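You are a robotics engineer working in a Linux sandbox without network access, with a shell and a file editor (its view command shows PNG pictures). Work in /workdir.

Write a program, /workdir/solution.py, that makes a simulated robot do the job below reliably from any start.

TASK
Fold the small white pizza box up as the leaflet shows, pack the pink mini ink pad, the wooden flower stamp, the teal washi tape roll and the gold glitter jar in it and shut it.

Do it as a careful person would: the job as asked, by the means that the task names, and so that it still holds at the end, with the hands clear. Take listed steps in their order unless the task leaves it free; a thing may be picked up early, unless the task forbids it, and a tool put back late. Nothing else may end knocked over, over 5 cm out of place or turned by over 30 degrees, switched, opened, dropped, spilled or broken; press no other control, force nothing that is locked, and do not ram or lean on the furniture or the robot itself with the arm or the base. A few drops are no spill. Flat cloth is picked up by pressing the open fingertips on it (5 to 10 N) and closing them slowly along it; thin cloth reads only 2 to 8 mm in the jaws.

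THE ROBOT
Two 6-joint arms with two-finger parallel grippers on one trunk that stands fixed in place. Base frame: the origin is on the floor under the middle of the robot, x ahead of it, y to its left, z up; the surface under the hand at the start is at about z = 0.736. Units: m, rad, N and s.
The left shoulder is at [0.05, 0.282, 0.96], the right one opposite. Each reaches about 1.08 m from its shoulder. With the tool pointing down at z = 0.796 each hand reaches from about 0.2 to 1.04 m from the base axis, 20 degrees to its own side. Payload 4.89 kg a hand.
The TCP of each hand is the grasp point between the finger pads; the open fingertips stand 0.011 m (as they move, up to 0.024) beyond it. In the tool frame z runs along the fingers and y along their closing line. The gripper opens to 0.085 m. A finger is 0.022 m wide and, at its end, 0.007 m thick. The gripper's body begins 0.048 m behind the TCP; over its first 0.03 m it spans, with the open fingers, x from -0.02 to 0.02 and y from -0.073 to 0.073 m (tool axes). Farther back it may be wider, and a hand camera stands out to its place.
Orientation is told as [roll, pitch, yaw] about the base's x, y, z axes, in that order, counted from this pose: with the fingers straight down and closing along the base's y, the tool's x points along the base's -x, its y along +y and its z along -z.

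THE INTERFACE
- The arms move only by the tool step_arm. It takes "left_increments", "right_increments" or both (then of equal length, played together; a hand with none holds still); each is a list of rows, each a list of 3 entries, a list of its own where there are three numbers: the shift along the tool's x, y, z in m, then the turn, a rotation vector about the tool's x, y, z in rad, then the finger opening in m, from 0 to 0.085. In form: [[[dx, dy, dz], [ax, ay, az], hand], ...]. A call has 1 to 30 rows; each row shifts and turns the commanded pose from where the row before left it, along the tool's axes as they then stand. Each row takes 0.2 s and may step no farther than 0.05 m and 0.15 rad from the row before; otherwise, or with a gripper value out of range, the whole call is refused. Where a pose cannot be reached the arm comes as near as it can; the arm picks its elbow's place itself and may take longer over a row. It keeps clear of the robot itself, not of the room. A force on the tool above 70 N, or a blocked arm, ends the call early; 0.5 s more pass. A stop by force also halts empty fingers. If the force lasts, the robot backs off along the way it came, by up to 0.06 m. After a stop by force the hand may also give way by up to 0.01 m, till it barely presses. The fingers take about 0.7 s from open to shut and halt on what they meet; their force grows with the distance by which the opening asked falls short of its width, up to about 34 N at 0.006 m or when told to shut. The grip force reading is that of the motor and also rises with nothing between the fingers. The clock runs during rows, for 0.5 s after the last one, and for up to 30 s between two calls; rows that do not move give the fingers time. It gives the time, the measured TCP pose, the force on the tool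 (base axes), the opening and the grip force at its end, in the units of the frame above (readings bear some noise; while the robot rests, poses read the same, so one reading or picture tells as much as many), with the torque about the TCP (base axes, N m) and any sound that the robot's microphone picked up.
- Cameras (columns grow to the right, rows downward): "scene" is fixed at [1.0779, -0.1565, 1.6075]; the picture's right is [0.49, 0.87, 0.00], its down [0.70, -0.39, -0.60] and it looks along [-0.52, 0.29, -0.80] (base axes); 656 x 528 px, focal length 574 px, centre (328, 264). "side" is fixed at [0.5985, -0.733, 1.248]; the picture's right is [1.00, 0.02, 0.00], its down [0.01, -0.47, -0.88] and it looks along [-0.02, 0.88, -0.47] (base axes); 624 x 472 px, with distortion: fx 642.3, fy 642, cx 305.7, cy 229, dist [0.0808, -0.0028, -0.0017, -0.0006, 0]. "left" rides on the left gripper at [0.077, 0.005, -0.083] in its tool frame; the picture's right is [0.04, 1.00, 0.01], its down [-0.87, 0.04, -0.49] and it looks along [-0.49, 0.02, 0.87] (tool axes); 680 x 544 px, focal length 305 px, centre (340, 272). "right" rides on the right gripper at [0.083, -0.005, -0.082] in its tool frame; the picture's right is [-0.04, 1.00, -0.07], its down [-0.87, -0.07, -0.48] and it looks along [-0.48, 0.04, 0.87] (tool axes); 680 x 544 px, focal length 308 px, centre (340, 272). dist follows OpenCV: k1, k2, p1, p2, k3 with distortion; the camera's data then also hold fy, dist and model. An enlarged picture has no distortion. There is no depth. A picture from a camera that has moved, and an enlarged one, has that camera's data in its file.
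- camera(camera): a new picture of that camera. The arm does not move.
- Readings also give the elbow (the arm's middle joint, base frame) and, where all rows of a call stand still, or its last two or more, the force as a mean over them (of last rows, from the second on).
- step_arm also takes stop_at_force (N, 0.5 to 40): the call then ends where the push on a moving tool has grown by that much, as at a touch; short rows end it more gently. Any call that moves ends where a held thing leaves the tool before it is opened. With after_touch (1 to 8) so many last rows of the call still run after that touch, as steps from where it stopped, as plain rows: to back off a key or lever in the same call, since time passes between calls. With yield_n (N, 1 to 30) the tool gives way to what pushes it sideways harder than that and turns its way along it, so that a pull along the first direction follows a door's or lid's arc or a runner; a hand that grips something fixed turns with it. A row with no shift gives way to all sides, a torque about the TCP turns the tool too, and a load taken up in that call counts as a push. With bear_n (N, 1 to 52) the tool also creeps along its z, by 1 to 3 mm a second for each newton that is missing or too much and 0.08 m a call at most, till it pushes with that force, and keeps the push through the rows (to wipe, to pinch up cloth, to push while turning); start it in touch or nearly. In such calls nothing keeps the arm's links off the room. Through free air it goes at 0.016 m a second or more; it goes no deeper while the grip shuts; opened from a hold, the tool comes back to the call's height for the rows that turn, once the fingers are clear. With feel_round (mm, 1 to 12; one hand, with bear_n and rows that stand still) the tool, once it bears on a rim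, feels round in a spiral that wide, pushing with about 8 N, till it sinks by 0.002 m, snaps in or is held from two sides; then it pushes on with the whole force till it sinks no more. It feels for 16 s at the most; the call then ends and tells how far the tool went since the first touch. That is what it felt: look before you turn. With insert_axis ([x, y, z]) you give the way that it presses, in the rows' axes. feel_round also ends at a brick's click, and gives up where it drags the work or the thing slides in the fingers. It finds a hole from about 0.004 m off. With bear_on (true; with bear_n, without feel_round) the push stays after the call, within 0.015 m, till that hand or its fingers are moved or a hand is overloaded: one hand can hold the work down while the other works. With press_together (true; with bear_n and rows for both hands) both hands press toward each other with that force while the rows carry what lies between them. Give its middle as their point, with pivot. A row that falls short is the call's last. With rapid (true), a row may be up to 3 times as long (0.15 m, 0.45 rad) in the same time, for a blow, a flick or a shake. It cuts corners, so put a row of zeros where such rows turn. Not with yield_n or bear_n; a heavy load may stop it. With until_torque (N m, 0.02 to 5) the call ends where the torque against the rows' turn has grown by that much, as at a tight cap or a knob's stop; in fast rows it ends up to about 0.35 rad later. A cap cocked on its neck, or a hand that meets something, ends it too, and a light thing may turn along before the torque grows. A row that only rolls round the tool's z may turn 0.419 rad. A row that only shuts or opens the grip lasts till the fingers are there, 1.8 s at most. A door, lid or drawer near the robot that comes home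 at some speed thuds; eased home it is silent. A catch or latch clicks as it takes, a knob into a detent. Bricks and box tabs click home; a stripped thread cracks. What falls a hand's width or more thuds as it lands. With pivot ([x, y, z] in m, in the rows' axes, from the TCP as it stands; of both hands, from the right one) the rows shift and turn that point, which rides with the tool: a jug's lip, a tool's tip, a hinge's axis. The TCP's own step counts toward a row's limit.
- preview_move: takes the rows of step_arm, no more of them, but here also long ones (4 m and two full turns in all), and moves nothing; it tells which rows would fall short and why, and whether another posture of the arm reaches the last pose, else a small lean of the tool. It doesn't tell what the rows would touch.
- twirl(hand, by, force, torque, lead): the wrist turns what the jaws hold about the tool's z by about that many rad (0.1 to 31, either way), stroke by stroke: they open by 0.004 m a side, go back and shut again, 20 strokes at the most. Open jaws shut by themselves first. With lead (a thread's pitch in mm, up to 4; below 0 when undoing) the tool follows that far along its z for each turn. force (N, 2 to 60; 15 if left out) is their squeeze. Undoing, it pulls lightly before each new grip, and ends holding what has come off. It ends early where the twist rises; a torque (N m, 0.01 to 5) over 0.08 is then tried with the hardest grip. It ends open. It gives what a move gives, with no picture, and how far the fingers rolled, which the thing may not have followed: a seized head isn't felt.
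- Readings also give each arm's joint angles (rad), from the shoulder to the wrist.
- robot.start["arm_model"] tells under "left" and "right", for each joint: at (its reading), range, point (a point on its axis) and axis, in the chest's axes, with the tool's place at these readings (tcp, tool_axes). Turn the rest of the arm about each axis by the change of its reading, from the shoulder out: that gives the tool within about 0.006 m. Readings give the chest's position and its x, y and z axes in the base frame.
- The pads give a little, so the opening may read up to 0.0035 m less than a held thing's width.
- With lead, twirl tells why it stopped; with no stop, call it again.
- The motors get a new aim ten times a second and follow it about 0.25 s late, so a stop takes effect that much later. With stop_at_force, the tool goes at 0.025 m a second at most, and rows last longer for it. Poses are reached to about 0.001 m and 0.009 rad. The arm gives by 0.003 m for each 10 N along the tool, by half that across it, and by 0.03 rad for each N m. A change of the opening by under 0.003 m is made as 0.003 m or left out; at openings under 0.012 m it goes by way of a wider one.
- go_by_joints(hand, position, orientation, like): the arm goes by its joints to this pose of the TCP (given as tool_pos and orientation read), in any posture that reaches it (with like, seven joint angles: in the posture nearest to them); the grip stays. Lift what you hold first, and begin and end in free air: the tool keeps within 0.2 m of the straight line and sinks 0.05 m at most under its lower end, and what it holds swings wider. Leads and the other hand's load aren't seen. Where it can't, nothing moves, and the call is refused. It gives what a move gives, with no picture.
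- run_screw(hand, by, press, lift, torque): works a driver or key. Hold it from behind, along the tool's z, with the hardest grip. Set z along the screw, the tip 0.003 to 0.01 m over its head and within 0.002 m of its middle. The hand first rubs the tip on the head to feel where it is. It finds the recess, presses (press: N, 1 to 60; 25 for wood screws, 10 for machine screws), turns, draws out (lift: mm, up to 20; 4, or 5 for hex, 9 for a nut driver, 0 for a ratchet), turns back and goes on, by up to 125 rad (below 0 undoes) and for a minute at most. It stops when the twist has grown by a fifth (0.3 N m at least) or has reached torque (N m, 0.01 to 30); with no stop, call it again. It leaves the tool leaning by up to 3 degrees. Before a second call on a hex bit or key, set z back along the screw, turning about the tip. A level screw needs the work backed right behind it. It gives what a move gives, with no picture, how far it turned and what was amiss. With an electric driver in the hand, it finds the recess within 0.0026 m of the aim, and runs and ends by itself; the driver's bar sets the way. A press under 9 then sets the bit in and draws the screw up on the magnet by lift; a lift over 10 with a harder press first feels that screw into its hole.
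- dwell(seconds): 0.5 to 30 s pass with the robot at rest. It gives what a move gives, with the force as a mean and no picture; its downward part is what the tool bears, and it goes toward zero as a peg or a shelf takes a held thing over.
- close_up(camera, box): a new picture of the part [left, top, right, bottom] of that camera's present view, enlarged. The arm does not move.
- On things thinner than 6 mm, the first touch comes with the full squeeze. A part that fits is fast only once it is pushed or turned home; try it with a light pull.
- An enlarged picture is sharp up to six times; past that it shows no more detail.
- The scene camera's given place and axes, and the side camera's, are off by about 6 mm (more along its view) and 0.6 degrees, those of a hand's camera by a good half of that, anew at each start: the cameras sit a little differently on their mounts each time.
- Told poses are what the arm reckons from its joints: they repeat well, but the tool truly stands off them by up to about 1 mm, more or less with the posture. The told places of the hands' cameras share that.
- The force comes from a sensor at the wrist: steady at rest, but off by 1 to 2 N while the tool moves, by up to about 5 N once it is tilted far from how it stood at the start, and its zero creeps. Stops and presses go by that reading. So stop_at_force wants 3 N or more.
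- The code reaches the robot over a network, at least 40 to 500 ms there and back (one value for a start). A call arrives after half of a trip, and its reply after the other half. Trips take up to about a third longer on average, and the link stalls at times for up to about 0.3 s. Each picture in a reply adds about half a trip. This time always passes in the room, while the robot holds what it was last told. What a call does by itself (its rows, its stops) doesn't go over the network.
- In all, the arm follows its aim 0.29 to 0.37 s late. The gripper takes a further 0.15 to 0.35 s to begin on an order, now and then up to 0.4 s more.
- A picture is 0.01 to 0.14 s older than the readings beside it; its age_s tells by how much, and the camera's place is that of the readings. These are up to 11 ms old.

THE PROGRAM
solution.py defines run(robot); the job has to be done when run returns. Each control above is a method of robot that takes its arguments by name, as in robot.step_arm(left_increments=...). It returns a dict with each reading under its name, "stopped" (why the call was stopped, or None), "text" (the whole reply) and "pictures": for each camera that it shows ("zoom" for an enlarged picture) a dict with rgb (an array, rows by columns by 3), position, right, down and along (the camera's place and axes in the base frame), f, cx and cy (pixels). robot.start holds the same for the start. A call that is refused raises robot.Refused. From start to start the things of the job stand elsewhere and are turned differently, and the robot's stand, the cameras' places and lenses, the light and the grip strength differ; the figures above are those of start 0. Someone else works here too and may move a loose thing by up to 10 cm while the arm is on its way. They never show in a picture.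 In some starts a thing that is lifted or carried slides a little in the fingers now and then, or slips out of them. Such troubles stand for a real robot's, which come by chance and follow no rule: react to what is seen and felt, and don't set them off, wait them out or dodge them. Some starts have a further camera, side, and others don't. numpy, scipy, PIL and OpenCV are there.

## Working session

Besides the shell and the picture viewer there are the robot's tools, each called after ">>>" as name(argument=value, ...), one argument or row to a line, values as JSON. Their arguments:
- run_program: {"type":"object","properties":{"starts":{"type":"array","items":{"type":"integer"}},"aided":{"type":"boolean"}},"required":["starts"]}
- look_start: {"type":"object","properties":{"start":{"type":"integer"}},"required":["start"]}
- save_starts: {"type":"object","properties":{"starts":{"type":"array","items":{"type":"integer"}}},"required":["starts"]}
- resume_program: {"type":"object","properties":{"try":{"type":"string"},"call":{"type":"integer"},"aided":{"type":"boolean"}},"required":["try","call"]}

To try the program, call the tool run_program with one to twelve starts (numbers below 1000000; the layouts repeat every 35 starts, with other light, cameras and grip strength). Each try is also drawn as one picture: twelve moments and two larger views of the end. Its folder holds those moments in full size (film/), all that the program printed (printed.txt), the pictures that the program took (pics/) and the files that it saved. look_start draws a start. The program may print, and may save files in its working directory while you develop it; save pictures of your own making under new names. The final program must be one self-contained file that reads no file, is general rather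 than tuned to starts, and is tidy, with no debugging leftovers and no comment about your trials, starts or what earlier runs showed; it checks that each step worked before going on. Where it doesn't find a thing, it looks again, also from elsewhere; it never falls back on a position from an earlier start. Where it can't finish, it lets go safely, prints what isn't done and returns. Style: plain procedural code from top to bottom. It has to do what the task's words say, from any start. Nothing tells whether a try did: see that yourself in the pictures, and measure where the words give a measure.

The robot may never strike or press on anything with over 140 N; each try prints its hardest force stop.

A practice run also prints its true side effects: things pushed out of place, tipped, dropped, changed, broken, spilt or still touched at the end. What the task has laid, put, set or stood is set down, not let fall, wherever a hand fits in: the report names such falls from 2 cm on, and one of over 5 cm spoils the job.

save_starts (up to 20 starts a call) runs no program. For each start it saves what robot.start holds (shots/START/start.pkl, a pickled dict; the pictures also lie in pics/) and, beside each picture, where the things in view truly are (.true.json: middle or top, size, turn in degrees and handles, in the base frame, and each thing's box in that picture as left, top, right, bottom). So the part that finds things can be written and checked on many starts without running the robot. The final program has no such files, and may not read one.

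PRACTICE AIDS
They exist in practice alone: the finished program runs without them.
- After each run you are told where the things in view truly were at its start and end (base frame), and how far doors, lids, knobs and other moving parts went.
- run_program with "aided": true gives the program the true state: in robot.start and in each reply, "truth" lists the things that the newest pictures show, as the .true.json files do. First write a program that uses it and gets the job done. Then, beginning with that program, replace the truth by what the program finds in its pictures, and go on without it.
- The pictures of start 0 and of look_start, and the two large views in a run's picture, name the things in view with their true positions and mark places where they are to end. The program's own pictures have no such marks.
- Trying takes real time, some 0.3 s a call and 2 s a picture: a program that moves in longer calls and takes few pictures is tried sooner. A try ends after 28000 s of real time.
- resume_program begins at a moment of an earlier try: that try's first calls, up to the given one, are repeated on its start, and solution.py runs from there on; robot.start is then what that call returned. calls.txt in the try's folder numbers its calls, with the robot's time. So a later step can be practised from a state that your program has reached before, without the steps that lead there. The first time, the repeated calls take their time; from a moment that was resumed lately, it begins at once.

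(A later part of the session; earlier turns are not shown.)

```bash
cd /workdir && cat src/d_table.py
```

```text
# ---------------------------------------------------------------- looking

def take_view(hand):
    picture = call('camera', camera=HANDS[hand])['pictures'][HANDS[hand]]
    return make_view(hand, picture, *measured(hand), state['aims'][hand][2])


def views_from(poses, height):
    with suppress(Blocked):
        travel({hand: within_reach(hand, pose) for hand, pose in poses.items()}, height)
    call('dwell', seconds=0.5)
    return [take_view(hand) for hand in poses]


def views_of_box(y=0, height=100):
    """Pictures of the box from its left and from its right."""
    ahead = np.clip(state['box'][3] + 90, -20, 25)
    return views_from({hand: world_pose(to_world((0, y, 185)) - 90 * heading(ahead + 90 * hand), OPEN,
                                        ahead + 90 * hand, 27) for hand in HANDS}, height)


def search_box(views, names, yaws, guesses=(), height=False):
    fits = [fit_box(views, pose, names, height) for pose in (*guesses, *box_candidates(views, names, yaws))]
    return max(fits, key=lambda fit: fit[2])


def measure_fold(views, name):
    """Sets a crease to the angle at which its rim matches the pictures best, in doubt near the expected one."""
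    angles, scores = np.arange(-12.0, 126.0), []
    for angle in angles:
        shown, sure = rim_scores(views, state['box'], {**state['folds'], name: angle}, SHOWN_BY.get(name, [name]))
        scores.append((shown - 0.25 - 0.15 * sure).sum())
    favour = (1 + 0.5 * np.exp(-((angles - state['folds'][name]) / 15) ** 4)) * np.where(abs(angles) < 8, 0.6, 1)
    angle = angles[(ndimage.gaussian_filter1d(scores, 1).clip(1) * favour).argmax()]
    state['folds'][name] = angle * (angle > 11)


def see_which_way_rocked(views, firm):
    """Once its back wall is bent, the box lies either on its floor or on its lid."""
    folds, options = state['folds'], []
    for floor, back in {(folds['floor'], folds['back']), (folds['back'], folds['floor'])}:
        folds.update(floor=floor, back=back)
        options.append((fit_box(views, state['box'], firm)[2], floor, back))
    _, folds['floor'], folds['back'] = max(options)


def look(firm, unsure=(), y=0, height=100):
    """Finds the box by its firm panels, anywhere on the table if need be, then measures the unsure creases."""
    yaws = state['box'][3] + np.arange(-60, 61, 3)
    for _ in range(3):
        views = views_of_box(y, height)
        pose, folds, match = fit_box(views, state['box'], firm)
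        if match < 0.72:
            see_which_way_rocked(views, firm)
            pose, folds, match = search_box(views, firm, yaws, [state['box']])
        near = match > 0.62 and length(pose[:2] - state['box'][:2]) < 40
        if match < 0.62:
            pose, folds, match = search_box(survey(), firm, yaws, [state['box']])
        if match > 0.55:
            state['box'] = pose
        if near:
            state['folds'].update(folds)
            for name in unsure:
                measure_fold(views, name)
            return views
    raise Unfinished('the box is not to be found')


def survey():
    """Pictures of the whole table from high above."""
    return [view for x, lean in ((510, -30), (600, 0), (785, 22))
            for view in views_from({hand: world_pose((x, -250 * hand, state['box'][2] + 330), OPEN, 0, lean)
                                    for hand in HANDS}, 250)]


def map_table(views):
    """Finds the table's front edge, and each cell's distance from whatever else stands on the table."""
    points, detail, yellow, seen = map_points(state['box'][2], 2), 0, 0, 1e-15
    for view in views:
        pixels = project(view, points)
        colour = np.log(sample(view['rgb'], pixels) + 20)
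        sharp = length(cv2.GaussianBlur(colour, (0, 0), 0.8) - cv2.GaussianBlur(colour, (0, 0), 2.5))
        weight = in_picture(view, pixels) / length(points - view['eye']) ** 3
        tint = cv2.GaussianBlur(colour @ YELLOW, (0, 0), 1.5)
        yellow = yellow + (tint - np.percentile(tint[weight > 0], 35)) * weight
        detail, seen = detail + ndimage.maximum_filter(sharp, 3) * weight, seen + weight
    detail, yellow, points = (detail / seen)[::2, ::2], (yellow / seen)[::2, ::2], map_points(state['box'][2])

    middle = to_world((0, 66, 0))
    angle, back, aside = np.meshgrid(np.arange(-35, 35, 0.5), np.arange(0, 500, 4), np.arange(-500, 400, 10),
                                     indexing='ij')
    lines = np.stack([middle[0] - back * cos(angle) - aside * sin(angle),
                      middle[1] - back * sin(angle) + aside * cos(angle)], -1)
    cover = on_map(np.minimum(detail / 0.12, 1), lines).mean(2)
    nearest = np.flatnonzero(cover.max(0) > 0.8 * cover.max())[0]
    i, j = np.unravel_index(ndimage.uniform_filter(cover, 3)[:, :nearest + 6].argmax(), cover[:, :nearest + 6].shape)
    state['edge'] = heading(angle[i, j, 0])[:2], middle @ heading(angle[i, j, 0]) - back[i, j, 0]

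    card = np.zeros(MAP_SHAPE, np.uint8)
    for panel in PANELS.values():
        corners = (to_world(np.pad(panel['hull'], ((0, 0), (0, 1))))[:, :2] - MAP_CORNER) / MAP_CELL
        cv2.fillConvexPoly(card, corners[:, ::-1].round().astype(np.int32), 1)
    things = (detail > 0.07) | (yellow > 0.25)
    things &= (on_table(points) > 24) & (ndimage.distance_transform_edt(card == 0) > 3.5)
    taken = np.zeros(MAP_SHAPE, np.uint8)
    for contour in cv2.findContours(things.astype(np.uint8), cv2.RETR_EXTERNAL, cv2.CHAIN_APPROX_NONE)[0]:
        if len(contour) > 30:
            cv2.fillConvexPoly(taken, cv2.convexHull(contour), 1)
    state['room'] = MAP_CELL * (ndimage.distance_transform_edt(1 - taken) - ndimage.distance_transform_edt(taken))


def on_map(cells, points):
    return ndimage.map_coordinates(cells, np.moveaxis((points[..., :2] - MAP_CORNER) / MAP_CELL, -1, 0),
                                   order=1, mode='nearest')


def on_table(points):
    """How far points lie behind the table's front edge."""
    return points[..., :2] @ state['edge'][0] - state['edge'][1]


def find_blank():
    """Finds the flat blank, feels the table's height on it and trues up the hand cameras by it."""
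    for _ in range(4):
        views = survey()
        pose, _, match = search_box(views, PANELS, np.arange(-270.0, 90.0, 3), height=True)
        if match < 0.55:
            continue
        state['box'] = pose
        spot = to_world((0, 30, 0))
        azimuth = bearing(spot - arm_base(LEFT)) - np.interp(length((spot - arm_base(LEFT))[:2]), [450, 750], [80, 20])
        high, low = (world_pose(spot + UP * z, 0, azimuth, 27, spot=(11, 0)) for z in (20, -14))
        travel({LEFT: high, RIGHT: world_pose((500, -300, pose[2] + 300), OPEN, 45, 10)}, 300)
        for share in np.arange(1, 12) / 11:
            move(LEFT, blend(high, low, share))
            if (measured(LEFT)[0] - state['aims'][LEFT][0])[2] > 2:
                break
        state['box'][2] = fingertip(LEFT, (11, 0))[2] - 3
        near = views_of_box(y=30)
        again, _, match = fit_box(near, state['box'], PANELS, reaches=(20, 14, 8))
        if length(again[:2] - pose[:2]) < 20:
            state['box'] = fit_box(views + near, again, PANELS, mounts=True, reaches=(14, 14, 8, 4, 2.5, 2))[0]
            if rim_match(near, state['box'], state['folds'], PANELS) > 0.7:
                map_table(views)
                return
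            state['mounts'] = {hand: np.zeros(6) for hand in HANDS}
    raise Unfinished('the flat box is not to be found')


# ---------------------------------------------------------------- sliding the box to where it can be worked on

def mirrored(*points):
    return np.array([(side * x, y, 0.0) for x, y in points for side in HANDS])


TRAY_OUTLINE = [(78, y) for y in range(-84, 125, 26)]
LID_OUTLINE = [(95, 146), (104, 163), (104, 193), (104, 224), (104, 255), (80, 280), (55, 305), (18, 305)]
BLANK_OUTLINE = [(24, -167), (72, -167), (105, -128)] + [(116, y) for y in range(-107, 125, 28)] + LID_OUTLINE
# Notches in the blank's right half: a point of each of their two edges, and the way the edge faces.
NOTCHES = [([(90, 124.3, 0), (88, 136, 0)], [90, -42]), ([(90, -128, 0), (73.6, -133, 0)], [-90, -4])]

# For each part of the job: the room it needs, the points that must be on the table, and where the wrists go.
NEEDS = {
    'sides': (mirrored(*BLANK_OUTLINE, (140, -12), (140, 12)), mirrored((60, -60)),
              {hand: [(150 * hand, 0, 0), (125 * hand, -115, 0), (125 * hand, 115, 0)] for hand in HANDS}),
    'front': (mirrored(*TRAY_OUTLINE, *LID_OUTLINE, (75, -120), (72, -167)), mirrored((10, -135)),
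              {LEFT: [(-180, -77, 0), (-125, 40, 0)], RIGHT: [(0, -200, 0), (0, -45, 0)]}),
    'lid': (mirrored(*TRAY_OUTLINE, *LID_OUTLINE, (122, 185), (20, 322)), mirrored((60, 15)),
            {LEFT: [(-150, 185, 0), (-15, 338, 0)], RIGHT: [(130, 185, 0), (75, 140, 0), (0, -220, 0), (0, 95, 0)]}),
    'packing': (mirrored(*TRAY_OUTLINE, (75, 180), (75, 240), (20, 270)), mirrored((70, -78)),
                {LEFT: [(-80, 245, 0), (-80, -135, 0)], RIGHT: [(-35, 35, 0), (150, 110, 0), (200, -78, 0)]}),
}


def shortfall(job, places, yaw):
    """How many mm of room, table and reach a job lacks with the box at each of the places."""
    outline, support, wrists = NEEDS[job]

    def placed(points):
        return places[..., None, :2] + (np.asarray(points, float) @ turn(UP, yaw).T)[:, :2]

    return ((8 - on_map(state['room'], placed(outline))).clip(0).max(-1) + (-on_table(placed(support))).clip(0).max(-1)
            + sum(out_of_reach(hand, placed(wrists[hand])).max(-1) for hand in HANDS) * 1.5)


def straight_ahead(places):
    """The direction halfway between the two arms' directions to a place."""
    return sum(bearing(places[..., :2] - arm_base(hand)[:2]) for hand in HANDS) / 2


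def best_pose(weights):
    """The pose, with the lid pointing away from the robot, that best suits the weighted jobs."""
    places, yaws = state['box'][:2] + 8.0 * (np.indices((81, 81)).reshape(2, -1).T - 40), np.arange(-102, -69, 4)
    costs = [sum(weight * shortfall(job, places, yaw) for job, weight in weights.items())
             + 0.03 * length(places - state['box'][:2]) + 0.3 * abs(yaw + 90 - 0.5 * straight_ahead(places))
             for yaw in yaws]
    k, i = np.unravel_index(np.argmin(costs), np.shape(costs))
    return np.r_[places[i], state['box'][2], yaws[k]]


def sliding_path(goal):
    """Poses from the blank's to the goal that keep it on the table and clear of other things."""
    count = int(max(abs(goal[3] - state['box'][3]) / 5, length(goal[:2] - state['box'][:2]) / 15)) + 3
    path, outline = np.linspace(state['box'], goal, count), mirrored(*BLANK_OUTLINE)

    def bent(change):
        return path + np.pad(change.reshape(-1, 2), ((1, 1), (0, 2)))

    def costs(change):
        rims = np.array([to_world(outline, pose) for pose in bent(change)])
        middles = np.array([to_world((0, 66, 0), pose) for pose in bent(change)])
        return np.r_[np.diff(middles, axis=0).ravel(), 2 * (12 - on_map(state['room'], rims)).clip(0).ravel(),
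                     (110 - on_table(middles)).clip(0)]

    return bent(least_squares(costs, np.zeros(2 * count - 4), x_scale=20, max_nfev=40).x)


def in_notch(hand, notch, side, pose, play=0.6, z=0.3):
    """The pose in which the shut fingers touch both edges of a notch without touching the table."""
    points, normals = np.array(notch[0]) * (side, 1, 1), np.array([heading(way) for way in notch[1]]) * (side, 1, 1)
    azimuth = 10 + hand * (65 + np.clip(wrap(hand * (bearing((0, 66, 0) - points[0]) + pose[3] - 10) - 65), -50, 50))
    section = np.array([(x, y, 0) for x in (-11, 11) for y in (-7, 7)]) @ turn(UP, azimuth - pose[3]).T
    spot = np.linalg.solve(normals[:, :2], (normals * points).sum(1) - (section @ normals.T).min(0) + play)
    return world_pose(to_world((*spot, z), pose), 0, azimuth)


def sliding_grip(path):
    """How far along the path the blank can be led in one go, and each hand's notch and its side."""
    grips = []
    for (left, right), side in product(((0, 0), (0, 1), (1, 0)), HANDS):
        grip = {LEFT: (NOTCHES[left], side), RIGHT: (NOTCHES[right], -side)}
        tracks = {hand: np.array([in_notch(hand, *grip[hand], pose)[0] for pose in path]) for hand in HANDS}
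        apart = (tracks[LEFT] - tracks[RIGHT]) @ heading(straight_ahead(path[0]) + 90)
        count = np.cumprod((apart > 160) & (sum(out_of_reach(hand, tracks[hand]) for hand in HANDS) < 20)).sum()
        grips.append((count, apart[:max(count, 1)].min(), grip))
    return max(grips, key=lambda option: option[:2])[::2]


def turn_blank():
    """Leads the flat blank into the working pose with a fingertip in a notch on either side."""
    goal = best_pose({**dict.fromkeys(NEEDS, 0.15), 'sides': 1})
    for _ in range(8):
        if abs(goal[3] - state['box'][3]) < 6 and length(goal[:2] - state['box'][:2]) < 12:
            return
        path = sliding_path(goal)
        count, grip = sliding_grip(path)
        if count < 2:
            break

        def fingers(poses, *where):
            return {hand: [in_notch(hand, *grip[hand], pose, *where) for pose in poses] for hand in HANDS}

        with suppress(Blocked):
            travel({hand: poses[0] for hand, poses in fingers(path[:1], 3.5, 6).items()}, 90)
            move_hands(fingers(path[:1], 3.5), step=3, wait=1)
            move_hands(fingers(path[:count]), step=10, wait=2)
            move_hands(fingers(path[count - 1:count], 3.5, 3), step=6)
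            state['box'] = path[count - 1]
        look(PANELS, y=30)
    raise Unfinished('the flat box cannot be turned to face the robot')


def make_room_for(job, firm):
    """Slides the box by its left wall or wing if the next job cannot be done where it lies."""
    def grip(gap):
        return box_pose((-71, 185, 14) if state['folds']['floor'] else (-78, 10, 16), gap, 90, 10)

    for _ in range(3):
        goal = best_pose({job: 1})
        if shortfall(job, state['box'], state['box'][3]) < shortfall(job, goal, goal[3]) + 8:
            return
        with suppress(Blocked):
            stand_back(RIGHT)
            travel({LEFT: grip(30)}, 110)
            set_gap(LEFT, 0)
            state['box'] = goal
            move(LEFT, grip(0), step=8, wait=2)
        set_gap(LEFT, 30)
        look(firm, y=60, height=170)
```

```bash
cd /workdir && cat src/e_fold.py
```

```text
# ---------------------------------------------------------------- folding

LID_PANELS = ['back', 'lid', 'flap', *both('wing')]
FRONT_PANELS = ['front', 'top', 'inner']
FLAT_AFTER_SIDES = ['floor', *FRONT_PANELS, *LID_PANELS]
FLAT_AFTER_FRONT = ['floor', *LID_PANELS]
TRAY_PANELS = both('side', 'back ear')
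OPEN_BOX = ['floor', *TRAY_PANELS, *LID_PANELS]


def pad_pose(hand, crease, way, out, z, lean=0):
    """One finger's rubber pad faces a crease from beyond it, so far out and so high."""
    jaw = 1 if abs(wrap(way - 10 * hand)) < 90 else -1
    return box_pose(np.r_[crease, z] + out * heading(way), 40, way + 90 * jaw, lean, 10 * jaw, (11, -20 * jaw))


def lift_edge(hand, crease, way, width, squeeze):
    """Presses a pad against the cut edge of a flat panel and takes it up by friction; tells if it came along."""
    def pad(out, z):
        return pad_pose(hand, crease, way, out, z)

    travel({hand: pad(width + 6, 7)})
    free = reading(hand, 'ft_force')
    move(hand, pad(width + 5, 0.6), step=3)
    squeeze = press(hand, lambda depth: pad(width - depth, 0.6), squeeze, 1.3 * squeeze)
    move(hand, *[pad(width * cos(a) - squeeze, 0.9 + 0.92 * width * sin(a)) for a in range(4, 53, 4)], step=10, wait=1)
    felt = length(reading(hand, 'ft_force') - free) > 4
    move(hand, pad(width + 10, 32), pad(width + 10, 55), step=15)
    return felt


def fold_over(hand, crease, way, width, angle, seconds):
    """Folds a lifted panel well past upright and keeps it there, for it springs back by about half."""
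    def pad(out, z):
        return pad_pose(hand, crease, way, out, z, 8)

    def arc(a):
        return pad((width - 7) * cos(a) + 1.5 * sin(a), 1.5 + (width - 7) * sin(a) - 1.5 * cos(a))

    travel({hand: pad(width + 7, 5)})
    move(hand, pad(0.88 * width, 5), pad(0.66 * width, 0.4 * width), *map(arc, np.linspace(60, angle, 8)), step=6)
    call('dwell', seconds=seconds)
    move(hand, *map(arc, np.linspace(angle, 50, 6)), pad(30, 60), step=10)


def fold_panel(name, hand, crease, way, width, angle, rest, holder, firm):
    """Lifts a panel and folds it over to the angle, until it rests about where it should."""
    folds = state['folds']
    for attempt in range(7):
        with suppress(Blocked):
            hold_down(-hand, *holder)
            if folds[name] < 17:
                folds[name] = 28 * lift_edge(hand, crease, way, width, 17 + attempt / 2)
            else:
                fold_over(hand, crease, way, width, angle, 12 if rest > 70 else 0.5)
                folds[name] = rest
        look([panel for panel in firm if panel != name], [name], y=min(crease[1], 230))
        if folds[name] >= rest - 3 - attempt:
            return
    raise Unfinished('a panel of the box does not stay folded')


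def sweep_ear(side, end, start, angle):
    """Swings the ear at the front (-1) or back (+1) end of a side wall inward with the shut fingers."""
    tilt = min(state['folds']['side', side], 88)
    up_wall, off_wall = np.array([side * cos(tilt), 0, sin(tilt)]), np.array([-side * sin(tilt), 0, cos(tilt)])
    along_wall, corner = np.array([0, end, 0]), np.array([76.5 * side, 78.2 * end, 1.5])

    def finger(a, height=13):
        point = (corner + height * up_wall + 30 * (along_wall * cos(a) + off_wall * sin(a))
                 - 13.5 * (off_wall * cos(a) - along_wall * sin(a)))
        return box_pose(point, 0, inward(side), 12)

    travel({side: finger(start)})
    move(side, *map(finger, np.linspace(start, angle, 17)), step=10, wait=2)
    move(side, *map(finger, (125, 95, 65)), finger(60, 65), step=15)


def nudge_side(side, x):
    def finger(x, z):
        return box_pose((x * side, 0, z), 0, inward(side), 12, spot=(-11, 0))

    travel({side: finger(100, 28)})
    move(side, finger(x, 28), step=6, wait=8)
    move(side, finger(95, 28), finger(95, 70), step=20)


def fold_ears(side):
    folds, ears = state['folds'], {-1: ('front ear', side), 1: ('back ear', side)}
    for attempt in range(4):
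        with suppress(Blocked):
            hold_down(-side, -30 * side, 0, gap=50)
            for end, ear in ears.items():
                if folds[ear] < 70:
                    sweep_ear(side, end, max(folds[ear], 0) - 32, 156 + 4 * attempt)
                    folds[ear] = 80
            nudge_side(side, 75.5 - 1.5 * attempt)
        look(FLAT_AFTER_SIDES, [('side', side), *ears.values()])
        if folds['side', side] >= 80 - attempt and min(folds[ear] for ear in ears.values()) >= 70 - 4 * attempt:
            return
    raise Unfinished('an ear does not stay folded in')


def on_inner_wall(front, top, inner, along, off):
    """The y and z of a point so far along the inner wall and so far off its outer face."""
    point = np.array([-81.6, 1.5])
    for angle, width in ((front, 39.1), (front + top, 6.6), (front + top + inner, along)):
        point = point + width * np.array([-cos(angle), sin(angle)])
    return point - off * np.array([sin(angle), cos(angle)])


def rolling_finger(y, z, gap=0, roll=0):
    return box_pose((0, y, z), gap, inward(RIGHT), roll=roll, spot=(0, -gap / 2))


def raise_front_wall():
    """Gets under the lifted inner wall and pushes the front wall up by it."""
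    travel({RIGHT: rolling_finger(-182, 5)})
    move(RIGHT, *[rolling_finger(y, z) for y, z in ((-171, 5), (-164, 16), (-156.7, 22), (-148, 24), (-140, 25))],
         step=4, wait=1)
    rising = [on_inner_wall(front, 14, inner, along, 8) - (5, 7.5)
              for front, inner, along in ((12, 72, 25), (35, 70, 27), (60, 70, 28), (72, 73, 28), (77, 81, 28))]
    move(RIGHT, *[rolling_finger(*point) for point in rising], rolling_finger(*rising[-1], 0, 5), step=5, wait=1)
    for gap in (13, 20, 28):
        move(RIGHT, rolling_finger(*rising[-1], gap, 5), step=2, wait=1)


def catch_front_wall():
    """Stands a front wall that has sprung half open up again with the rear finger."""
    travel({RIGHT: rolling_finger(-50, 48, 75, -20)})
    move(RIGHT, rolling_finger(-30, 54, 75, -20), rolling_finger(-16, 62, 75, -20), step=4)
    for gap in (65, 55, 46, 38, 32):
        move(RIGHT, rolling_finger(-86.5 + gap * cos(20), 37 + gap * sin(20), gap, -20), step=4, wait=1)


def roll_inner_wall():
    """With the jaws astride the front wall, turns the inner wall down over the ears."""
    for a, roll, back in ((0, -15, 3), (15, -20, 3), (30, -20, 2.5), (42, -15, 1.5), (52, -10, 0), (62, -5, 0),
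                          (71, 0, 0)):
        y, z = -80.5 + 24 * cos(a) + 1.5 * sin(a) + a / 18, 46 - 26 * sin(a) + 1.5 * cos(a) - a / 18
        move(RIGHT, rolling_finger(y - back, z, (y + 84) / cos(roll), roll), step=3, wait=2)


def lock_front_wall():
    """Squeezes the double wall while the other hand bears on its top, until the tabs click into their slots."""
    clicks = state['clicks']
    move(RIGHT, box_pose((0, -75, 10), 24, inward(RIGHT)), step=3, wait=1)
    move(RIGHT, box_pose((0, -78.2, 11), 0, inward(RIGHT)), wait=4)
    above, pressed = (box_pose((-58, -77, z), 0, inward(LEFT), 30, spot=(11, 0)) for z in (50, 34))
    travel({LEFT: above})
    move(LEFT, pressed, step=2, wait=1)
    for _ in range(6):
        set_gap(RIGHT, 12.5)
        if state['clicks'] >= clicks + 2:
            break
        set_gap(RIGHT, 0)
    move(LEFT, raised(above, 75))
    set_gap(RIGHT, 40)


def fold_front():
    folds, clicks = state['folds'], state['clicks']
    for attempt in range(7):
        with suppress(Blocked):
            hold_down(LEFT, -5, 40, force=34)
            if folds['inner'] < 15:
                folds['inner'] = 26 * lift_edge(RIGHT, (0, -122.7), -90, 41.3, 18 + attempt / 2)
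            else:
                (catch_front_wall if folds['front'] else raise_front_wall)()
                folds.update(front=52, top=33, inner=73)
                roll_inner_wall()
                lock_front_wall()
        if state['clicks'] > clicks:
            folds.update(front=89.5, top=80, inner=99)
            look(LID_PANELS, both('side', 'back ear'))
            return
        look([*FLAT_AFTER_FRONT, *both('side', 'back ear')], [] if folds['front'] else ['inner'], y=-110)
    raise Unfinished('the front wall is not locked')


def tray_finger(angle, radius, below, roll):
    """The rear finger's pad meets the tilted tray's front edge, with its tip so far below that."""
    point = 0, 81.6 - radius * cos(angle) + below * sin(roll), 2 + radius * sin(angle) - below * cos(roll)
    return box_pose(point, 70, inward(RIGHT), roll=-roll, spot=(0, 35))


def fold_back_wall():
    """With the lid held down, stands the tray on its back wall; the box then lies on its lid."""
    folds = state['folds']
    for _ in range(4):
        bent = max(folds['back'], folds['floor'])
        with suppress(Blocked):
            hold_down(LEFT, -10, 205, height=170)
            if bent < 15:
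                travel({RIGHT: tray_finger(0, 177, -4, 10)})
                move(RIGHT, tray_finger(0, 160, -4, 10), step=4, wait=1)
                move(RIGHT, *[tray_finger(a, 160 + a / 25, -4, 10) for a in range(5, 56, 5)], step=20, wait=5)
                move(RIGHT, tray_finger(35, 163, -4, 10), tray_finger(22, 167, -4, 10), step=12)
                move(RIGHT, tray_finger(20, 185, 0, 30), step=12)
            else:
                travel({RIGHT: tray_finger(bent, 185, 0, 30)}, 170)
            start = max(bent, 20) - 5
            move(RIGHT, tray_finger(start, 185, 18, 30), tray_finger(start, 165, 18, 30), step=8)
            arc = [tray_finger(a, 165, np.interp(a, [45, 99], [18, 30]), np.interp(a, [40, 80], [30, 10]))
                   for a in np.linspace(start, 99, 18)]
            move(RIGHT, *arc, step=20)
            call('dwell', seconds=20)
            move(RIGHT, *arc[:2:-1], tray_finger(35, 190, 18, 30), tray_finger(48, 200, 0, 10), step=20)
        folds.update(floor=42, back=0)
        views = views_of_box(150, 185)
        if fit_box(views, state['box'], LID_PANELS)[2] < 0.62:
            folds.update(floor=0, back=25)
            look(TRAY_PANELS, ['back'], y=60)
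        else:
            look(LID_PANELS, ['floor'], y=150)
        if max(folds['floor'], folds['back']) > 32:
            return
    raise Unfinished('the back wall does not stay folded')


def tip_back():
    """Lays the tray back on its floor."""
    def finger(a):
        point = 20, 81.6 - 110 * cos(a) + 6 * sin(a), 1.5 + 110 * sin(a) + 6 * cos(a)
        return box_pose(point, 0, inward(RIGHT), 27, spot=(11, 0))

    for _ in range(4):
        if not state['folds']['floor']:
            return
        with suppress(Blocked):
            travel({RIGHT: finger(65)}, 160)
            move(RIGHT, *map(finger, range(60, -1, -5)), step=8)
            state['folds'].update(floor=0, back=state['folds']['floor'])
        look(OPEN_BOX, y=60)
    raise Unfinished('the box does not stand on its floor')


def fold_box():
    find_blank()
    turn_blank()
    for side in (RIGHT, LEFT):
        fold_panel(('side', side), side, (76.5 * side, 0), 90 - 90 * side, 39.5, 154, 85, (-50 * side, 0, 70),
                   FLAT_AFTER_SIDES)
    for side in HANDS:
        fold_ears(side)
    make_room_for('front', FLAT_AFTER_SIDES)
    fold_front()
    make_room_for('lid', LID_PANELS)
    fold_back_wall()
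    for side in (RIGHT, LEFT):
        fold_panel(('wing', side), side, (72.35 * side, 185), 90 - 90 * side, 31.15, 168, 93, (-30 * side, 195, 70),
                   OPEN_BOX)
    fold_panel('flap', LEFT, (-15, 273.7), 90, 30.8, 115, 55, (20, 190, 0, 32), OPEN_BOX)
    make_room_for('packing', OPEN_BOX)
    tip_back()
```

```bash
cd /workdir && cat src/f_pack.py src/g_shut.py src/z_run.py
```

```text
# ---------------------------------------------------------------- seeing the things

BOARD, FLOOR = 8.0, 3.0
ROUND = 1

# Thing: its usual length, width and height, the turn after which it looks the same, the mix of the colour
# channels in which it stands out, and how its top looks in that mix, at points given as complex numbers.
THINGS = {
    'tape roll': ((44.5, 44.5, 20), ROUND, (-1, 1, 0), lambda p: (abs(p) > 16) & (abs(p) < 22.2)),
    'ink pad': ((50, 50, 21), 360, (1, -1.5, 0.5),
                lambda p: (abs(p.real) < 25) & (abs(p.imag) < 25) & ((abs(p.real) > 21) | (abs(p.imag - 6.5) > 14.5))),
    'stamp': ((46, 34, 25), 180, (1, 0, 0),
              lambda p: 0.3 * (abs(p.real) < 23) * (abs(p.imag) < 17) - (abs(p) < 11.6 - np.cos(6 * np.angle(p)))),
    'glitter jar': ((36.5, 36.5, 28), ROUND, (0.5, 0, 0.5), lambda p: abs(p) < 18.2),
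}


def slopes(image):
    return np.dstack(np.gradient(cv2.GaussianBlur(image.astype(np.float32), (0, 0), 1)))


def from_above(view, around, radius, height, cell=1.0):
    """Cells about a place at a height over the table, the logarithm of their colours, and which of them show."""
    count = int(radius / cell)
    cells = around[:2] + cell * (np.indices((2 * count + 1,) * 2).transpose(1, 2, 0) - count)
    pixels = project(view, np.dstack([cells, np.full(cells.shape[:2], state['box'][2] + height)]))
    return cells, np.log(sample(view['rgb'], pixels) + 20), in_picture(view, pixels)


def spot_thing(view, name, others, around, radius, foot, cell):
    """The best match of a thing's top near a place, apart from the others: how good it is, its place, yaw and size."""
    size, period, mix, shape = THINGS[name]
    cells, colours, seen = from_above(view, around, radius + 40, foot + size[2], cell)
    for other in others:
        seen &= length(cells - other['place']) > other['size'][1] / 2 + 2
    edges = slopes(colours @ mix)
    edges *= (seen / np.hypot(length(edges), 0.03))[..., None]
    half, matches = int(40 / cell), []
    fine = cell * (np.indices((4 * half + 2,) * 2).T @ (1j, 1) - (2 * half + 0.5) * (1 + 1j)) / 2
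    for yaw, scale in product(np.arange(0, period, 5 * cell), np.arange(0.88, 1.13, 0.03 * cell)):
        drawn = shape(fine / scale * np.exp(-1j * np.radians(yaw))).astype(np.float32)
        stencil = slopes(cv2.resize(drawn, None, fx=0.5, fy=0.5))
        _, match, _, (j, i) = cv2.minMaxLoc(cv2.matchTemplate(edges, stencil / length(stencil).sum(), cv2.TM_CCORR))
        matches.append({'match': match, 'place': cells[i + half, j + half], 'yaw': yaw, 'size': scale * np.array(size)})
    return max(matches, key=lambda found: found['match'])


def spot_things(views, around, radius, foot=BOARD, cell=1.0, least=0.6):
    """The things that the pictures show near a place, each where it shows best."""
    best = {}
    for view in views:
        shown = []
        for name in THINGS:
            found = spot_thing(view, name, shown, around, radius, foot, cell)
            if found['match'] > least:
                shown.append(found)
                best[name] = max(found, best.get(name, found), key=lambda found: found['match'])
    state['things'].update(best)
    return best


def search_things():
    spot_things(survey(), state['box'][:2] - (0, 150), 400, cell=2.0, least=0.55)
    stand_back(LEFT)


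def in_box(place):
    return abs(to_box((*place, 0))[:2]).max() < 62


def footing(view, place):
    """The height of what a thing stands on: the box, the yellowish board or the table."""
    cells, colours, seen = from_above(view, place, 200, BOARD, 2)
    yellow, near = colours[seen] @ YELLOW, abs(length(cells[seen] - place) - 42) < 8
    return FLOOR if in_box(place) else BOARD * (np.mean(yellow[near] > np.percentile(yellow, 20) + 0.17) > 0.2)


def look_at_thing(name):
    """Finds a thing from straight above, and its neighbours with it; tells the height of its foot."""
    for _ in range(5):
        if name in state['things']:
            place = state['things'][name]['place']
            axes = tool_axes(max(bearing(place - arm_base(RIGHT)[:2]) - 100, -80), -12)
            view, = views_from({RIGHT: (np.r_[place, state['box'][2] + 270] - axes @ HAND_CAMERA, axes, OPEN)}, 170)
            found = spot_things([view], place, 150, FLOOR if in_box(place) else BOARD).get(name)
            if found and length(found['place'] - place) < 30:
                return footing(view, found['place'])
            if found:
                continue
        search_things()
    raise Unfinished(f'the {name} is not to be found')


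# ---------------------------------------------------------------- packing

# Each thing's place in the box and the hand's azimuth there; the fingers have room in any order.
SLOTS = {'ink pad': ((-29, 34, 0), 90), 'glitter jar': ((40, 35, 0), 180),
         'stamp': ((-37, -33, 0), 180), 'tape roll': ((31, -30, 0), 90)}
CARRYING_HEIGHT = 49.0


def distance_to_thing(points, name):
    thing = state['things'][name]
    local = abs((points[..., :2] - thing['place']) @ turn(UP, thing['yaw'])[:2, :2])
    if THINGS[name][1] == ROUND:
        return length(local) - thing['size'][0] / 2
    beyond = local - thing['size'][:2] / 2
    return length(beyond.clip(0)) + beyond.max(-1).clip(None, 0)


def best_grip(name):
    """The room that the open fingers have round a thing at the best azimuth, and that azimuth."""
    thing, options = state['things'][name], []
    section = np.array([(x, side * (thing['size'][1] / 2 + y), 0)
                        for x, y, side in product((-11, 0, 11), (4, 10, 17), HANDS)])
    for azimuth in wrap(thing['yaw'] + np.arange(0, 360, {360: 90, 180: 180, ROUND: 10}[THINGS[name][1]]) - 35) + 35:
        fingers = section @ turn(UP, azimuth).T + (*thing['place'], 0)
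        room = min(8, abs(abs(to_box(fingers)[:, :2]).max(1) - 78).min() - 4,
                   *[distance_to_thing(fingers, other).min() for other in state['things'] if other != name])
        if abs(azimuth - 35) < 105:
            options.append((room - abs(azimuth - 45) / 100, azimuth))
    return max(options)


def holding(name, place, foot, azimuth, gap=0):
    """The pose that holds a thing with its foot at a height."""
    width = state['things'][name]['size'][1]
    return *world_pose((*place[:2], state['box'][2] + foot + 3), width, azimuth)[:2], gap


def carry(name, place, foot, azimuth):
    """Takes the held thing round the lid and just over the wall, and lowers it until it stands."""
    here, axes, _ = lifted = raised(state['aims'][RIGHT], CARRYING_HEIGHT + 2)
    detours = [(np.r_[to_world((max(x, 170), 20, 0))[:2], here[2]], axes, 0)
               for x, y, _ in to_box([here, (*place[:2], 0)]) if y > 62]
    move(RIGHT, lifted, step=12, wait=1)
    move(RIGHT, *detours, holding(name, place, CARRYING_HEIGHT, azimuth), step=25, wait=3)
    move(RIGHT, holding(name, place, foot + 15, azimuth), step=10, stop_at_force=4)
    with suppress(Blocked):
        move(RIGHT, holding(name, place, foot - 8, azimuth), step=1.5, stop_at_force=4)


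def let_go():
    state['carrying'] = False
    set_gap(RIGHT, min(grip_width(RIGHT) + 9, OPEN), wait=4)
    move(RIGHT, raised(state['aims'][RIGHT], 60), step=15)


def pack(name):
    """Puts a thing in its slot, or back where it was if something is in the way."""
    foot = look_at_thing(name)
    thing, (room, azimuth) = state['things'][name], best_grip(name)
    grip = holding(name, thing['place'], foot, azimuth, thing['size'][1] + np.clip(8 + room, 6, 14))
    travel({RIGHT: raised(grip, 170)}, 170)
    travel({RIGHT: grip}, 55)
    set_gap(RIGHT, 0, wait=5)
    state['carrying'] = abs(grip_width(RIGHT) - thing['size'][1]) < 7
    try:
        if state['carrying']:
            carry(name, to_world(SLOTS[name][0]), FLOOR, state['box'][3] + SLOTS[name][1])
    except Blocked:
        if grip_width(RIGHT) > thing['size'][1] - 7:
            carry(name, thing['place'], foot, azimuth)
    let_go()


def pack_things():
    search_things()
    for attempt in range(14):
        inside = spot_things(look(OPEN_BOX, height=170), state['box'], 62, FLOOR, least=0.55)
        missing = [name for name in THINGS if name not in inside
                   or length(inside[name]['place'] - to_world(SLOTS[name][0])[:2]) > 8 + 10 * max(attempt - 9, 0)]
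        if not missing:
            return
        make_room_for('packing', OPEN_BOX)
        with suppress(Blocked):
            stand_back(LEFT)
            pack(max(missing, key=lambda name: best_grip(name)[0] if name in state['things'] else -99))
    raise Unfinished('not in the box: ' + ', '.join(missing))


# ---------------------------------------------------------------- shutting the lid

def on_lid(angle, along, off):
    """The y and z of a point so far along the lid and off its outer face; the back wall goes up first."""
    back = min(angle, 90)
    return np.array([81.6 + 39.1 * cos(back) + along * cos(angle) + off * sin(angle),
                     1.5 + 39.1 * sin(back) + along * sin(angle) - off * cos(angle)])


def lid_finger(y, z, roll=-10, gap=80):
    """The left hand is open, and its rear finger leads the lid."""
    return box_pose((-14, y, z), gap, inward(LEFT), 15, roll, (0, gap / 2))


def steady_finger(x, y, z, gap=0):
    return box_pose((x, y, z), gap, inward(RIGHT), 35)


def swing_lid():
    """The right hand holds the box by its front wall until the lid is well over."""
    back, lid = state['folds']['back'], state['folds']['lid']
    start = np.degrees(np.arccos((39.1 * cos(back) + 153 * cos(back + lid) + 14) / 192.1))
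    rising = [lid_finger(*on_lid(angle, 153, 2) - (0, 22), np.interp(angle, [35, 60], [-4, -10]))
              for angle in np.linspace(start, 90, 12)]
    travel({RIGHT: steady_finger(45, -78.2, 24, 24), LEFT: rising[0]}, 172 + lid / 2)
    set_gap(RIGHT, 0)
    move(LEFT, *rising, *[lid_finger(*on_lid(angle, 131, 1.5)) for angle in range(95, 136, 5)], step=20, wait=1)
    set_gap(RIGHT, 22)
    move(RIGHT, steady_finger(70, -78, 58, 22), steady_finger(170, -90, 90, 22), step=15)
    move(LEFT, *[lid_finger(*on_lid(angle, 131, 1.5)) for angle in range(140, 163, 5)], step=20, wait=1)


def tuck_flap():
    """With the right hand behind the back wall, the left one's front finger bends the flap in as the lid goes down."""
    def tuck(y, ajar, roll, gap):
        return lid_finger(y, 45.5 + (81.6 - y) * np.tan(np.radians(ajar)), roll, gap)

    move(RIGHT, steady_finger(170, 130, 70), steady_finger(20, 125, 60), steady_finger(-5, 115, 28))
    move(RIGHT, steady_finger(-5, 94, 28), step=6, wait=1)
    for stage in ((-36, 15, 17, 80), (-36, 15, 17, 60), (-8, 15, 17, 60), (-8, 11, 14, 60), (-8, 7, 9, 60),
                  (-10, 5, 5, 75), (-14, -2, -4, 75), (-20, -3, -5, 75)):
        move(LEFT, tuck(*stage), step=3, wait=2)
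    move(LEFT, raised(state['aims'][LEFT], 85), step=6)
    move(RIGHT, steady_finger(20, 125, 40), steady_finger(150, 130, 70), step=15)


def press_lid():
    above, home = (box_pose((0, -45, z), 60, 90) for z in (75, 38))
    travel({LEFT: above}, 120)
    move(LEFT, home, step=3, stop_at_force=12)


def lid_height(views):
    """The height at which the two hands' pictures agree on the lid's print; zero if they do nowhere."""
    heights, agreement = np.arange(36, 60, 0.5), []
    for height in heights:
        prints = [from_above(view, state['box'], 45, height)[1] @ (1, 0, -1) for view in views]
        agreement.append(np.corrcoef(prints[0].ravel(), prints[1].ravel())[0, 1])
    return heights[np.argmax(agreement)] * (max(agreement) > 0.7)


def shut_box():
    height = 0
    for _ in range(4):
        with suppress(Blocked):
            if height:
                stand_back(RIGHT)
                press_lid()
            else:
                swing_lid()
                tuck_flap()
        height = lid_height(views_of_box(height=190))
        if abs(height - 42) < 2.5:
            return
        if not height:
            state['folds'].update(back=51, lid=51)
            look(OPEN_BOX, height=200)
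    raise Unfinished('the lid does not stay shut')


# ---------------------------------------------------------------- the job

def begin(robot):
    state.update(robot=robot, reading=robot.start, clicks=0, carrying=False, things={},
                 box=np.array([0, 0, 740.0, -90]), folds=dict.fromkeys(PANELS, 0.0),
                 mounts={hand: np.zeros(6) for hand in HANDS})
    state['aims'] = {hand: (*measured(hand), OPEN) for hand in HANDS}


def clear_hands():
    """Sets down whatever is still held, lets go and lifts both hands away."""
    if state['carrying']:
        tcp, axes, gap = state['aims'][RIGHT]
        with suppress(Blocked):
            move(RIGHT, (tcp - 60 * UP, axes, gap), step=2, stop_at_force=4)
        state['carrying'] = False
    for hand in HANDS:
        with suppress(Blocked):
            set_gap(hand, min(grip_width(hand) + 12, OPEN))
            move(hand, raised(state['aims'][hand], 60), within_reach(hand, raised(state['aims'][hand], 220)), wait=2)


def run(robot):
    begin(robot)
    to_do = {'folding the box': fold_box, 'packing the things': pack_things, 'shutting the box': shut_box}
    try:
        for name, step in list(to_do.items()):
            step()
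            del to_do[name]
        print('The box is folded, packed and shut.')
    except (Unfinished, Blocked, robot.Refused) as trouble:
        print(f'Not done: {", ".join(to_do)} ({trouble}).')
    clear_hands()
```

```bash
cd /workdir && cat mk.py lg.sh tr.sh; cat dev/off.py; ls dev; cat dev/shim.py 2>/dev/null; ls runs | tail -8
```

```text
# python3 mk.py [final | RUNDIRPREFIX STAGE] ; optional env X=dev/extra.py appended
import sys,glob,zlib,base64,pickle,os
src=''.join(open(f).read() for f in sorted(glob.glob('src/*.py')))
if sys.argv[1:]!=['final']:
    res='_RESUME=None\n'
    if len(sys.argv)>2:
        f=glob.glob(f'runs/{sys.argv[1]}*/state_{sys.argv[2]}.pkl'); f=min(f,key=len); raw=open(f,'rb').read(); print(f,'call',pickle.loads(raw)['n'])
        res=f'import pickle,zlib,base64\n_RESUME=pickle.loads(zlib.decompress(base64.b64decode({base64.b64encode(zlib.compress(raw))!r})))\n'
    src+=res+open('dev/shim.py').read()+(open(os.environ['X']).read() if os.environ.get('X') else '')
open('solution.py','w').write(src); compile(src,'s','exec')
#!/bin/bash
# lg.sh run [from-stage]
for d in runs/$1*; do echo "## $d"; sed -n "/== stage ${2:-1} /,\$p" $d/log.txt | grep -v 'held thing' | sed 's/np.float64//g;s/array//g;s/  */ /g' | cut -c1-${W:-170}; done
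#!/bin/bash
# tr.sh run from to [keep-regex]
awk -v a=$2 -v b=$3 '$1>=a && $1<=b' runs/$1*/trace.txt | python3 -c "
import sys,re
keep='${4:-BW|LID|FLAP}'
for l in sys.stdin:
    l=re.sub(r' ([A-Z]+)-?\d+(?= )',lambda m: m.group(0) if re.fullmatch(keep,m.group(1)) else '',l)
    l=re.sub(r'(-?\d+\.\d*)',lambda m:str(round(float(m.group(1)))) if '$FINE'=='' else m.group(1),l)
    print(re.sub(r' +',' ',l).replace('[ ','[').replace(' ]',']').replace(' t0','').strip())"
import pickle,glob,time,sys
for f in sorted(glob.glob('/workdir/src/*.py')): exec(compile(open(f).read(),f,'exec'))
np.set_printoptions(precision=2,suppress=True,linewidth=200)
def reset():
    state.update(mounts={LEFT:np.zeros(6),RIGHT:np.zeros(6)},folds={n:0.0 for n in PANELS},box=np.array([0,0,740.,0]))
def survey_data(s):
    reset(); d=pickle.load(open(f'/workdir/runs/042_start{s}/survey.pkl','rb'))
    V=[make_view(LEFT if p['hand']=='left' else RIGHT,p,p['tool'][0]*1000,p['tool'][1],85) for p in d['pics']]
    return V,np.r_[d['o']*1000,d['yaw']],d['T']
def draw(view,pose,folds,names,k=2):
    im=cv2.resize(view['rgb'][:,:,::-1].astype(np.uint8),None,fx=k,fy=k); fr=panel_frames(pose,folds)
    for n in names:
        _,px,o,_=rim_in_view(view,fr,n)
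        for p,q in zip(px,o): cv2.line(im,tuple(np.round((p+.5)*k-.5).astype(int)),tuple(np.round((p+.5+2*q)*k-.5).astype(int)),(0,0,255),1)
    return im
def montage(ims,cols,f='/workdir/tmp/a.png'):
    h=max(i.shape[0] for i in ims); w=max(i.shape[1] for i in ims)
    ims=[np.pad(i,((0,h-i.shape[0]),(0,w-i.shape[1]),(0,0))) for i in ims]
    while len(ims)%cols: ims.append(ims[0]*0)
    cv2.imwrite(f,np.vstack([np.hstack(ims[i:i+cols]) for i in range(0,len(ims),cols)]))
_AB = {'left side':('side',-1),'right side':('side',1),'left back ear':('back ear',-1),'right back ear':('back ear',1),'left front ear':('front ear',-1),'right front ear':('front ear',1),'back wall':'back','front wall':'front','wall top':'top','inner wall':'inner','lid':'lid','lid flap':'flap','left lid wing':('wing',-1),'right lid wing':('wing',1)}
def run_views(run):
    d=min(glob.glob(f'/workdir/runs/{run}*'),key=len); recs=pickle.load(open(d+'/views.pkl','rb'))
    files=sorted(f for f in glob.glob(d+'/pics/*.png') if '/000_' not in f and f.endswith(('left.png','right.png')))[-len(recs):]
    out={}
    for r,f in zip(recs,files): r['file']=f; out[r['n']]=r
    return out
def load(R,*ns):
    reset(); r=R[ns[-1]]; state.update(box=r['box'].copy(),folds=dict(r['folds']),mounts=dict(r['mounts']))
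    V=[make_view(R[n]['hand'],{**R[n]['pic'],'rgb':cv2.imread(R[n]['file'])[:,:,::-1]},*R[n]['tool']) for n in ns]
    T=r['T']; return V,np.r_[1000*np.array(T['box']['centre'][:2]),r['box'][2],T['box']['yaw']],{**dict.fromkeys(PANELS,0.),**{v:T[k]['now'] for k,v in _AB.items() if k in T}}
import json
def shot_truth(s):
    T={}
    for f in glob.glob(f'/workdir/shots/{s}/pics/*.true.json'):
        d=json.load(open(f)); d=d if isinstance(d,list) else d.get('things',d)
        for t in d: T[t['name'].replace('small white pizza ','').replace('box ','')]=t
    return T
def shot(s):
    reset(); d=pickle.load(open(f'/workdir/shots/{s}/start.pkl','rb')); state['reading']=d; T=shot_truth(s)
    state['box']=np.r_[1000*np.array(T['box']['centre'][:2]),1000*T['box']['foot_top_z'][0],T['box']['yaw']]
    return [make_view(h,d['pictures'][HANDS[h]],*measured(h),85) for h in HANDS],T
ITEMS={'ink pad':'pink mini ink pad','stamp':'wooden flower stamp','tape roll':'teal washi tape roll','glitter jar':'gold glitter jar'}
b.py
e1.py
e10.py
e11.py
e12.py
e13.py
e14.py
e15.py
e16.py
e17.py
e18.py
e19.py
e2.py
e20.py
e21.py
e22.py
e3.py
e4.py
e5.py
e6.py
e7.py
e8.py
e9.py
ed.py
lib0.py
off.py
shim.py
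stages.py
util.py
x1.py
# ---- dev shim
import pickle as _pk, time as _tm
np.set_printoptions(precision=1, suppress=True, linewidth=200)
_D = {'n': 0, 'T': {}, 'views': [], 'fresh': set(), 'k': 0}
_AB = {'left side':('side',-1),'right side':('side',1),'left back ear':('back ear',-1),'right back ear':('back ear',1),'left front ear':('front ear',-1),'right front ear':('front ear',1),'back wall':'back','front wall':'front','wall top':'top','inner wall':'inner','lid':'lid','lid flap':'flap','left lid wing':('wing',-1),'right lid wing':('wing',1)}
_SH = dict(zip(_AB.values(),'LS RS LBE RBE LFE RFE BW FW WT IW LID FLAP LW RW'.split()),floor='FLOOR')
def log(*a): print(f"[{_D['n']} {state['reading']['time']:.0f}s]", *a, file=open('log.txt', 'a'))
def _tr(): return ' '.join(f"{_SH[v]}{_D['T'][n]['now']:.0f}" for n, v in _AB.items() if n in _D['fresh'] and abs(_D['T'][n]['now']) > 2)
def _err():
    b = _D['T'].get('box'); return '' if not b else f"true {to_box(1000*np.array(b['centre']))-(0,81.6-81.6*cos(b['tilt']),81.6*sin(b['tilt']))} y{b['yaw']:.0f} t{b['tilt']}"
_call0 = call
def call(control, **kw):
    _D['n'] += 1; r = _call0(control, **kw)
    if control != 'camera' or _D.get('last') != 'camera': _D['fresh'] = set()
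    _D['last'] = control
    for t in r.get('truth') or []:
        n = t['name'].replace('small white pizza ', '').replace('box ', ''); _D['T'][n] = t; _D['fresh'].add(n)
    ex = [l for l in r['text'].split('\n') if l and not l.startswith(('time', 'left', 'right', 'chest', 'stops so'))]
    if ex and control != 'camera' and not (state['carrying'] and 'as much as was asked' in str(ex)): log('>>', str(ex)[:105])
    if control in ('step_arm', 'dwell'):
        print(_D['n'], *[f"{HANDS[h][0]}{to_box(fingertip(h))} F{reading(h,'ft_force')@turn(UP,state['box'][3])} g{1000*reading(h,'grip_width'):.1f}" for h in HANDS if f'{HANDS[h]}_increments' in kw], *[f"o{length(reading(h,'ft_force')):.0f}" for h in HANDS if f'{HANDS[h]}_increments' not in kw and length(reading(h,'ft_force'))>5], _tr(), _err(), file=open('trace.txt', 'a'))
    return r
_mv0 = make_view
def make_view(hand, picture, tcp, axes, gap):
    v = _mv0(hand, picture, tcp, axes, gap)
    _D['views'].append(dict(n=_D['n'], hand=hand, tool=(tcp, axes, gap), pic={k: x for k, x in picture.items() if k != 'rgb'}, T={k: _D['T'][k] for k in _D['T']}, box=state['box'].copy(), folds=dict(state['folds']), mounts=dict(state['mounts'])))
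    _pk.dump(_D['views'], open('views.pkl', 'wb')); return v
_look0 = look
def look(firm, unsure=(), *a, **k):
    b = state['box'].copy(); v = _look0(firm, unsure, *a, **k)
    log('look d', (state['box'] - b)[[0, 1, 3]], f"q{rim_match(v, state['box'], state['folds'], firm):.2f}", *[f"{_SH[n]}={state['folds'][n]:.0f}" for n in unsure], '|', _tr(), _err()); return v
def _wrap(name):
    f = globals()[name]
    def g(*a, **k):
        if name in _STAGES and not _D.get('in'):
            _D['k'] += 1
            if _RESUME and _D['k'] < _RESUME['k']: return
            _pk.dump(dict(k=_D['k'], n=_D['n'], state={x: (y.astype(np.float16) if x == 'room' else y) for x, y in state.items() if x not in ('robot', 'reading')}), open(f"state_{_D['k']}.pkl", 'wb'))
            log('== stage', _D['k'], name, str(a)[:24], state['box'])
        _D['in'] = _D.get('in', 0) + 1
        try: r = f(*a, **k)
        finally: _D['in'] -= 1
        if name not in _STAGES: log(name, str(r)[:150] if name != 'search_box' else (r[0], r[2]))
        return r
    globals()[name] = g
_STAGES = 'find_blank turn_blank make_room_for fold_panel fold_ears fold_front fold_back_wall crease_lid_panel tip_back pack_things shut_box'.split()
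for _n in _STAGES + ['best_pose', 'search_box', 'lid_height', 'footing']:
    if _n in globals(): _wrap(_n)
_begin0 = begin
def begin(robot):
    if 'left_tool_pos' not in robot.start: robot.start.update(robot.dwell(seconds=0.5)); _D['n'] += 1
    _begin0(robot)
    if _RESUME:
        state.update(_RESUME['state']); _D['n'] += _RESUME['n']
        if 'room' in state: state['room'] = state['room'].astype(float)

_IT={'ink pad':'pink mini ink pad','stamp':'wooden flower stamp','tape roll':'teal washi tape roll','glitter jar':'gold glitter jar'}
_spot0 = spot_things
def spot_things(*a, **k):
    r = _spot0(*a, **k)
    log('spot', a[2], *[f"{n[0]}{100*f['match']:.0f}/{length(f['place'] - 1000 * np.array(_D['T'][_IT[n]]['centre'][:2])) if _IT[n] in _D['T'] else 0:.0f}" for n, f in r.items()])
    return r
_pack0 = pack
def pack(name): log('pack', name, name in state['things'] and np.array(best_grip(name))); _pack0(name)
046_start31
048_start22
049_start22
050_start13
050_start36
050_start43
050_start50
050_start66
```

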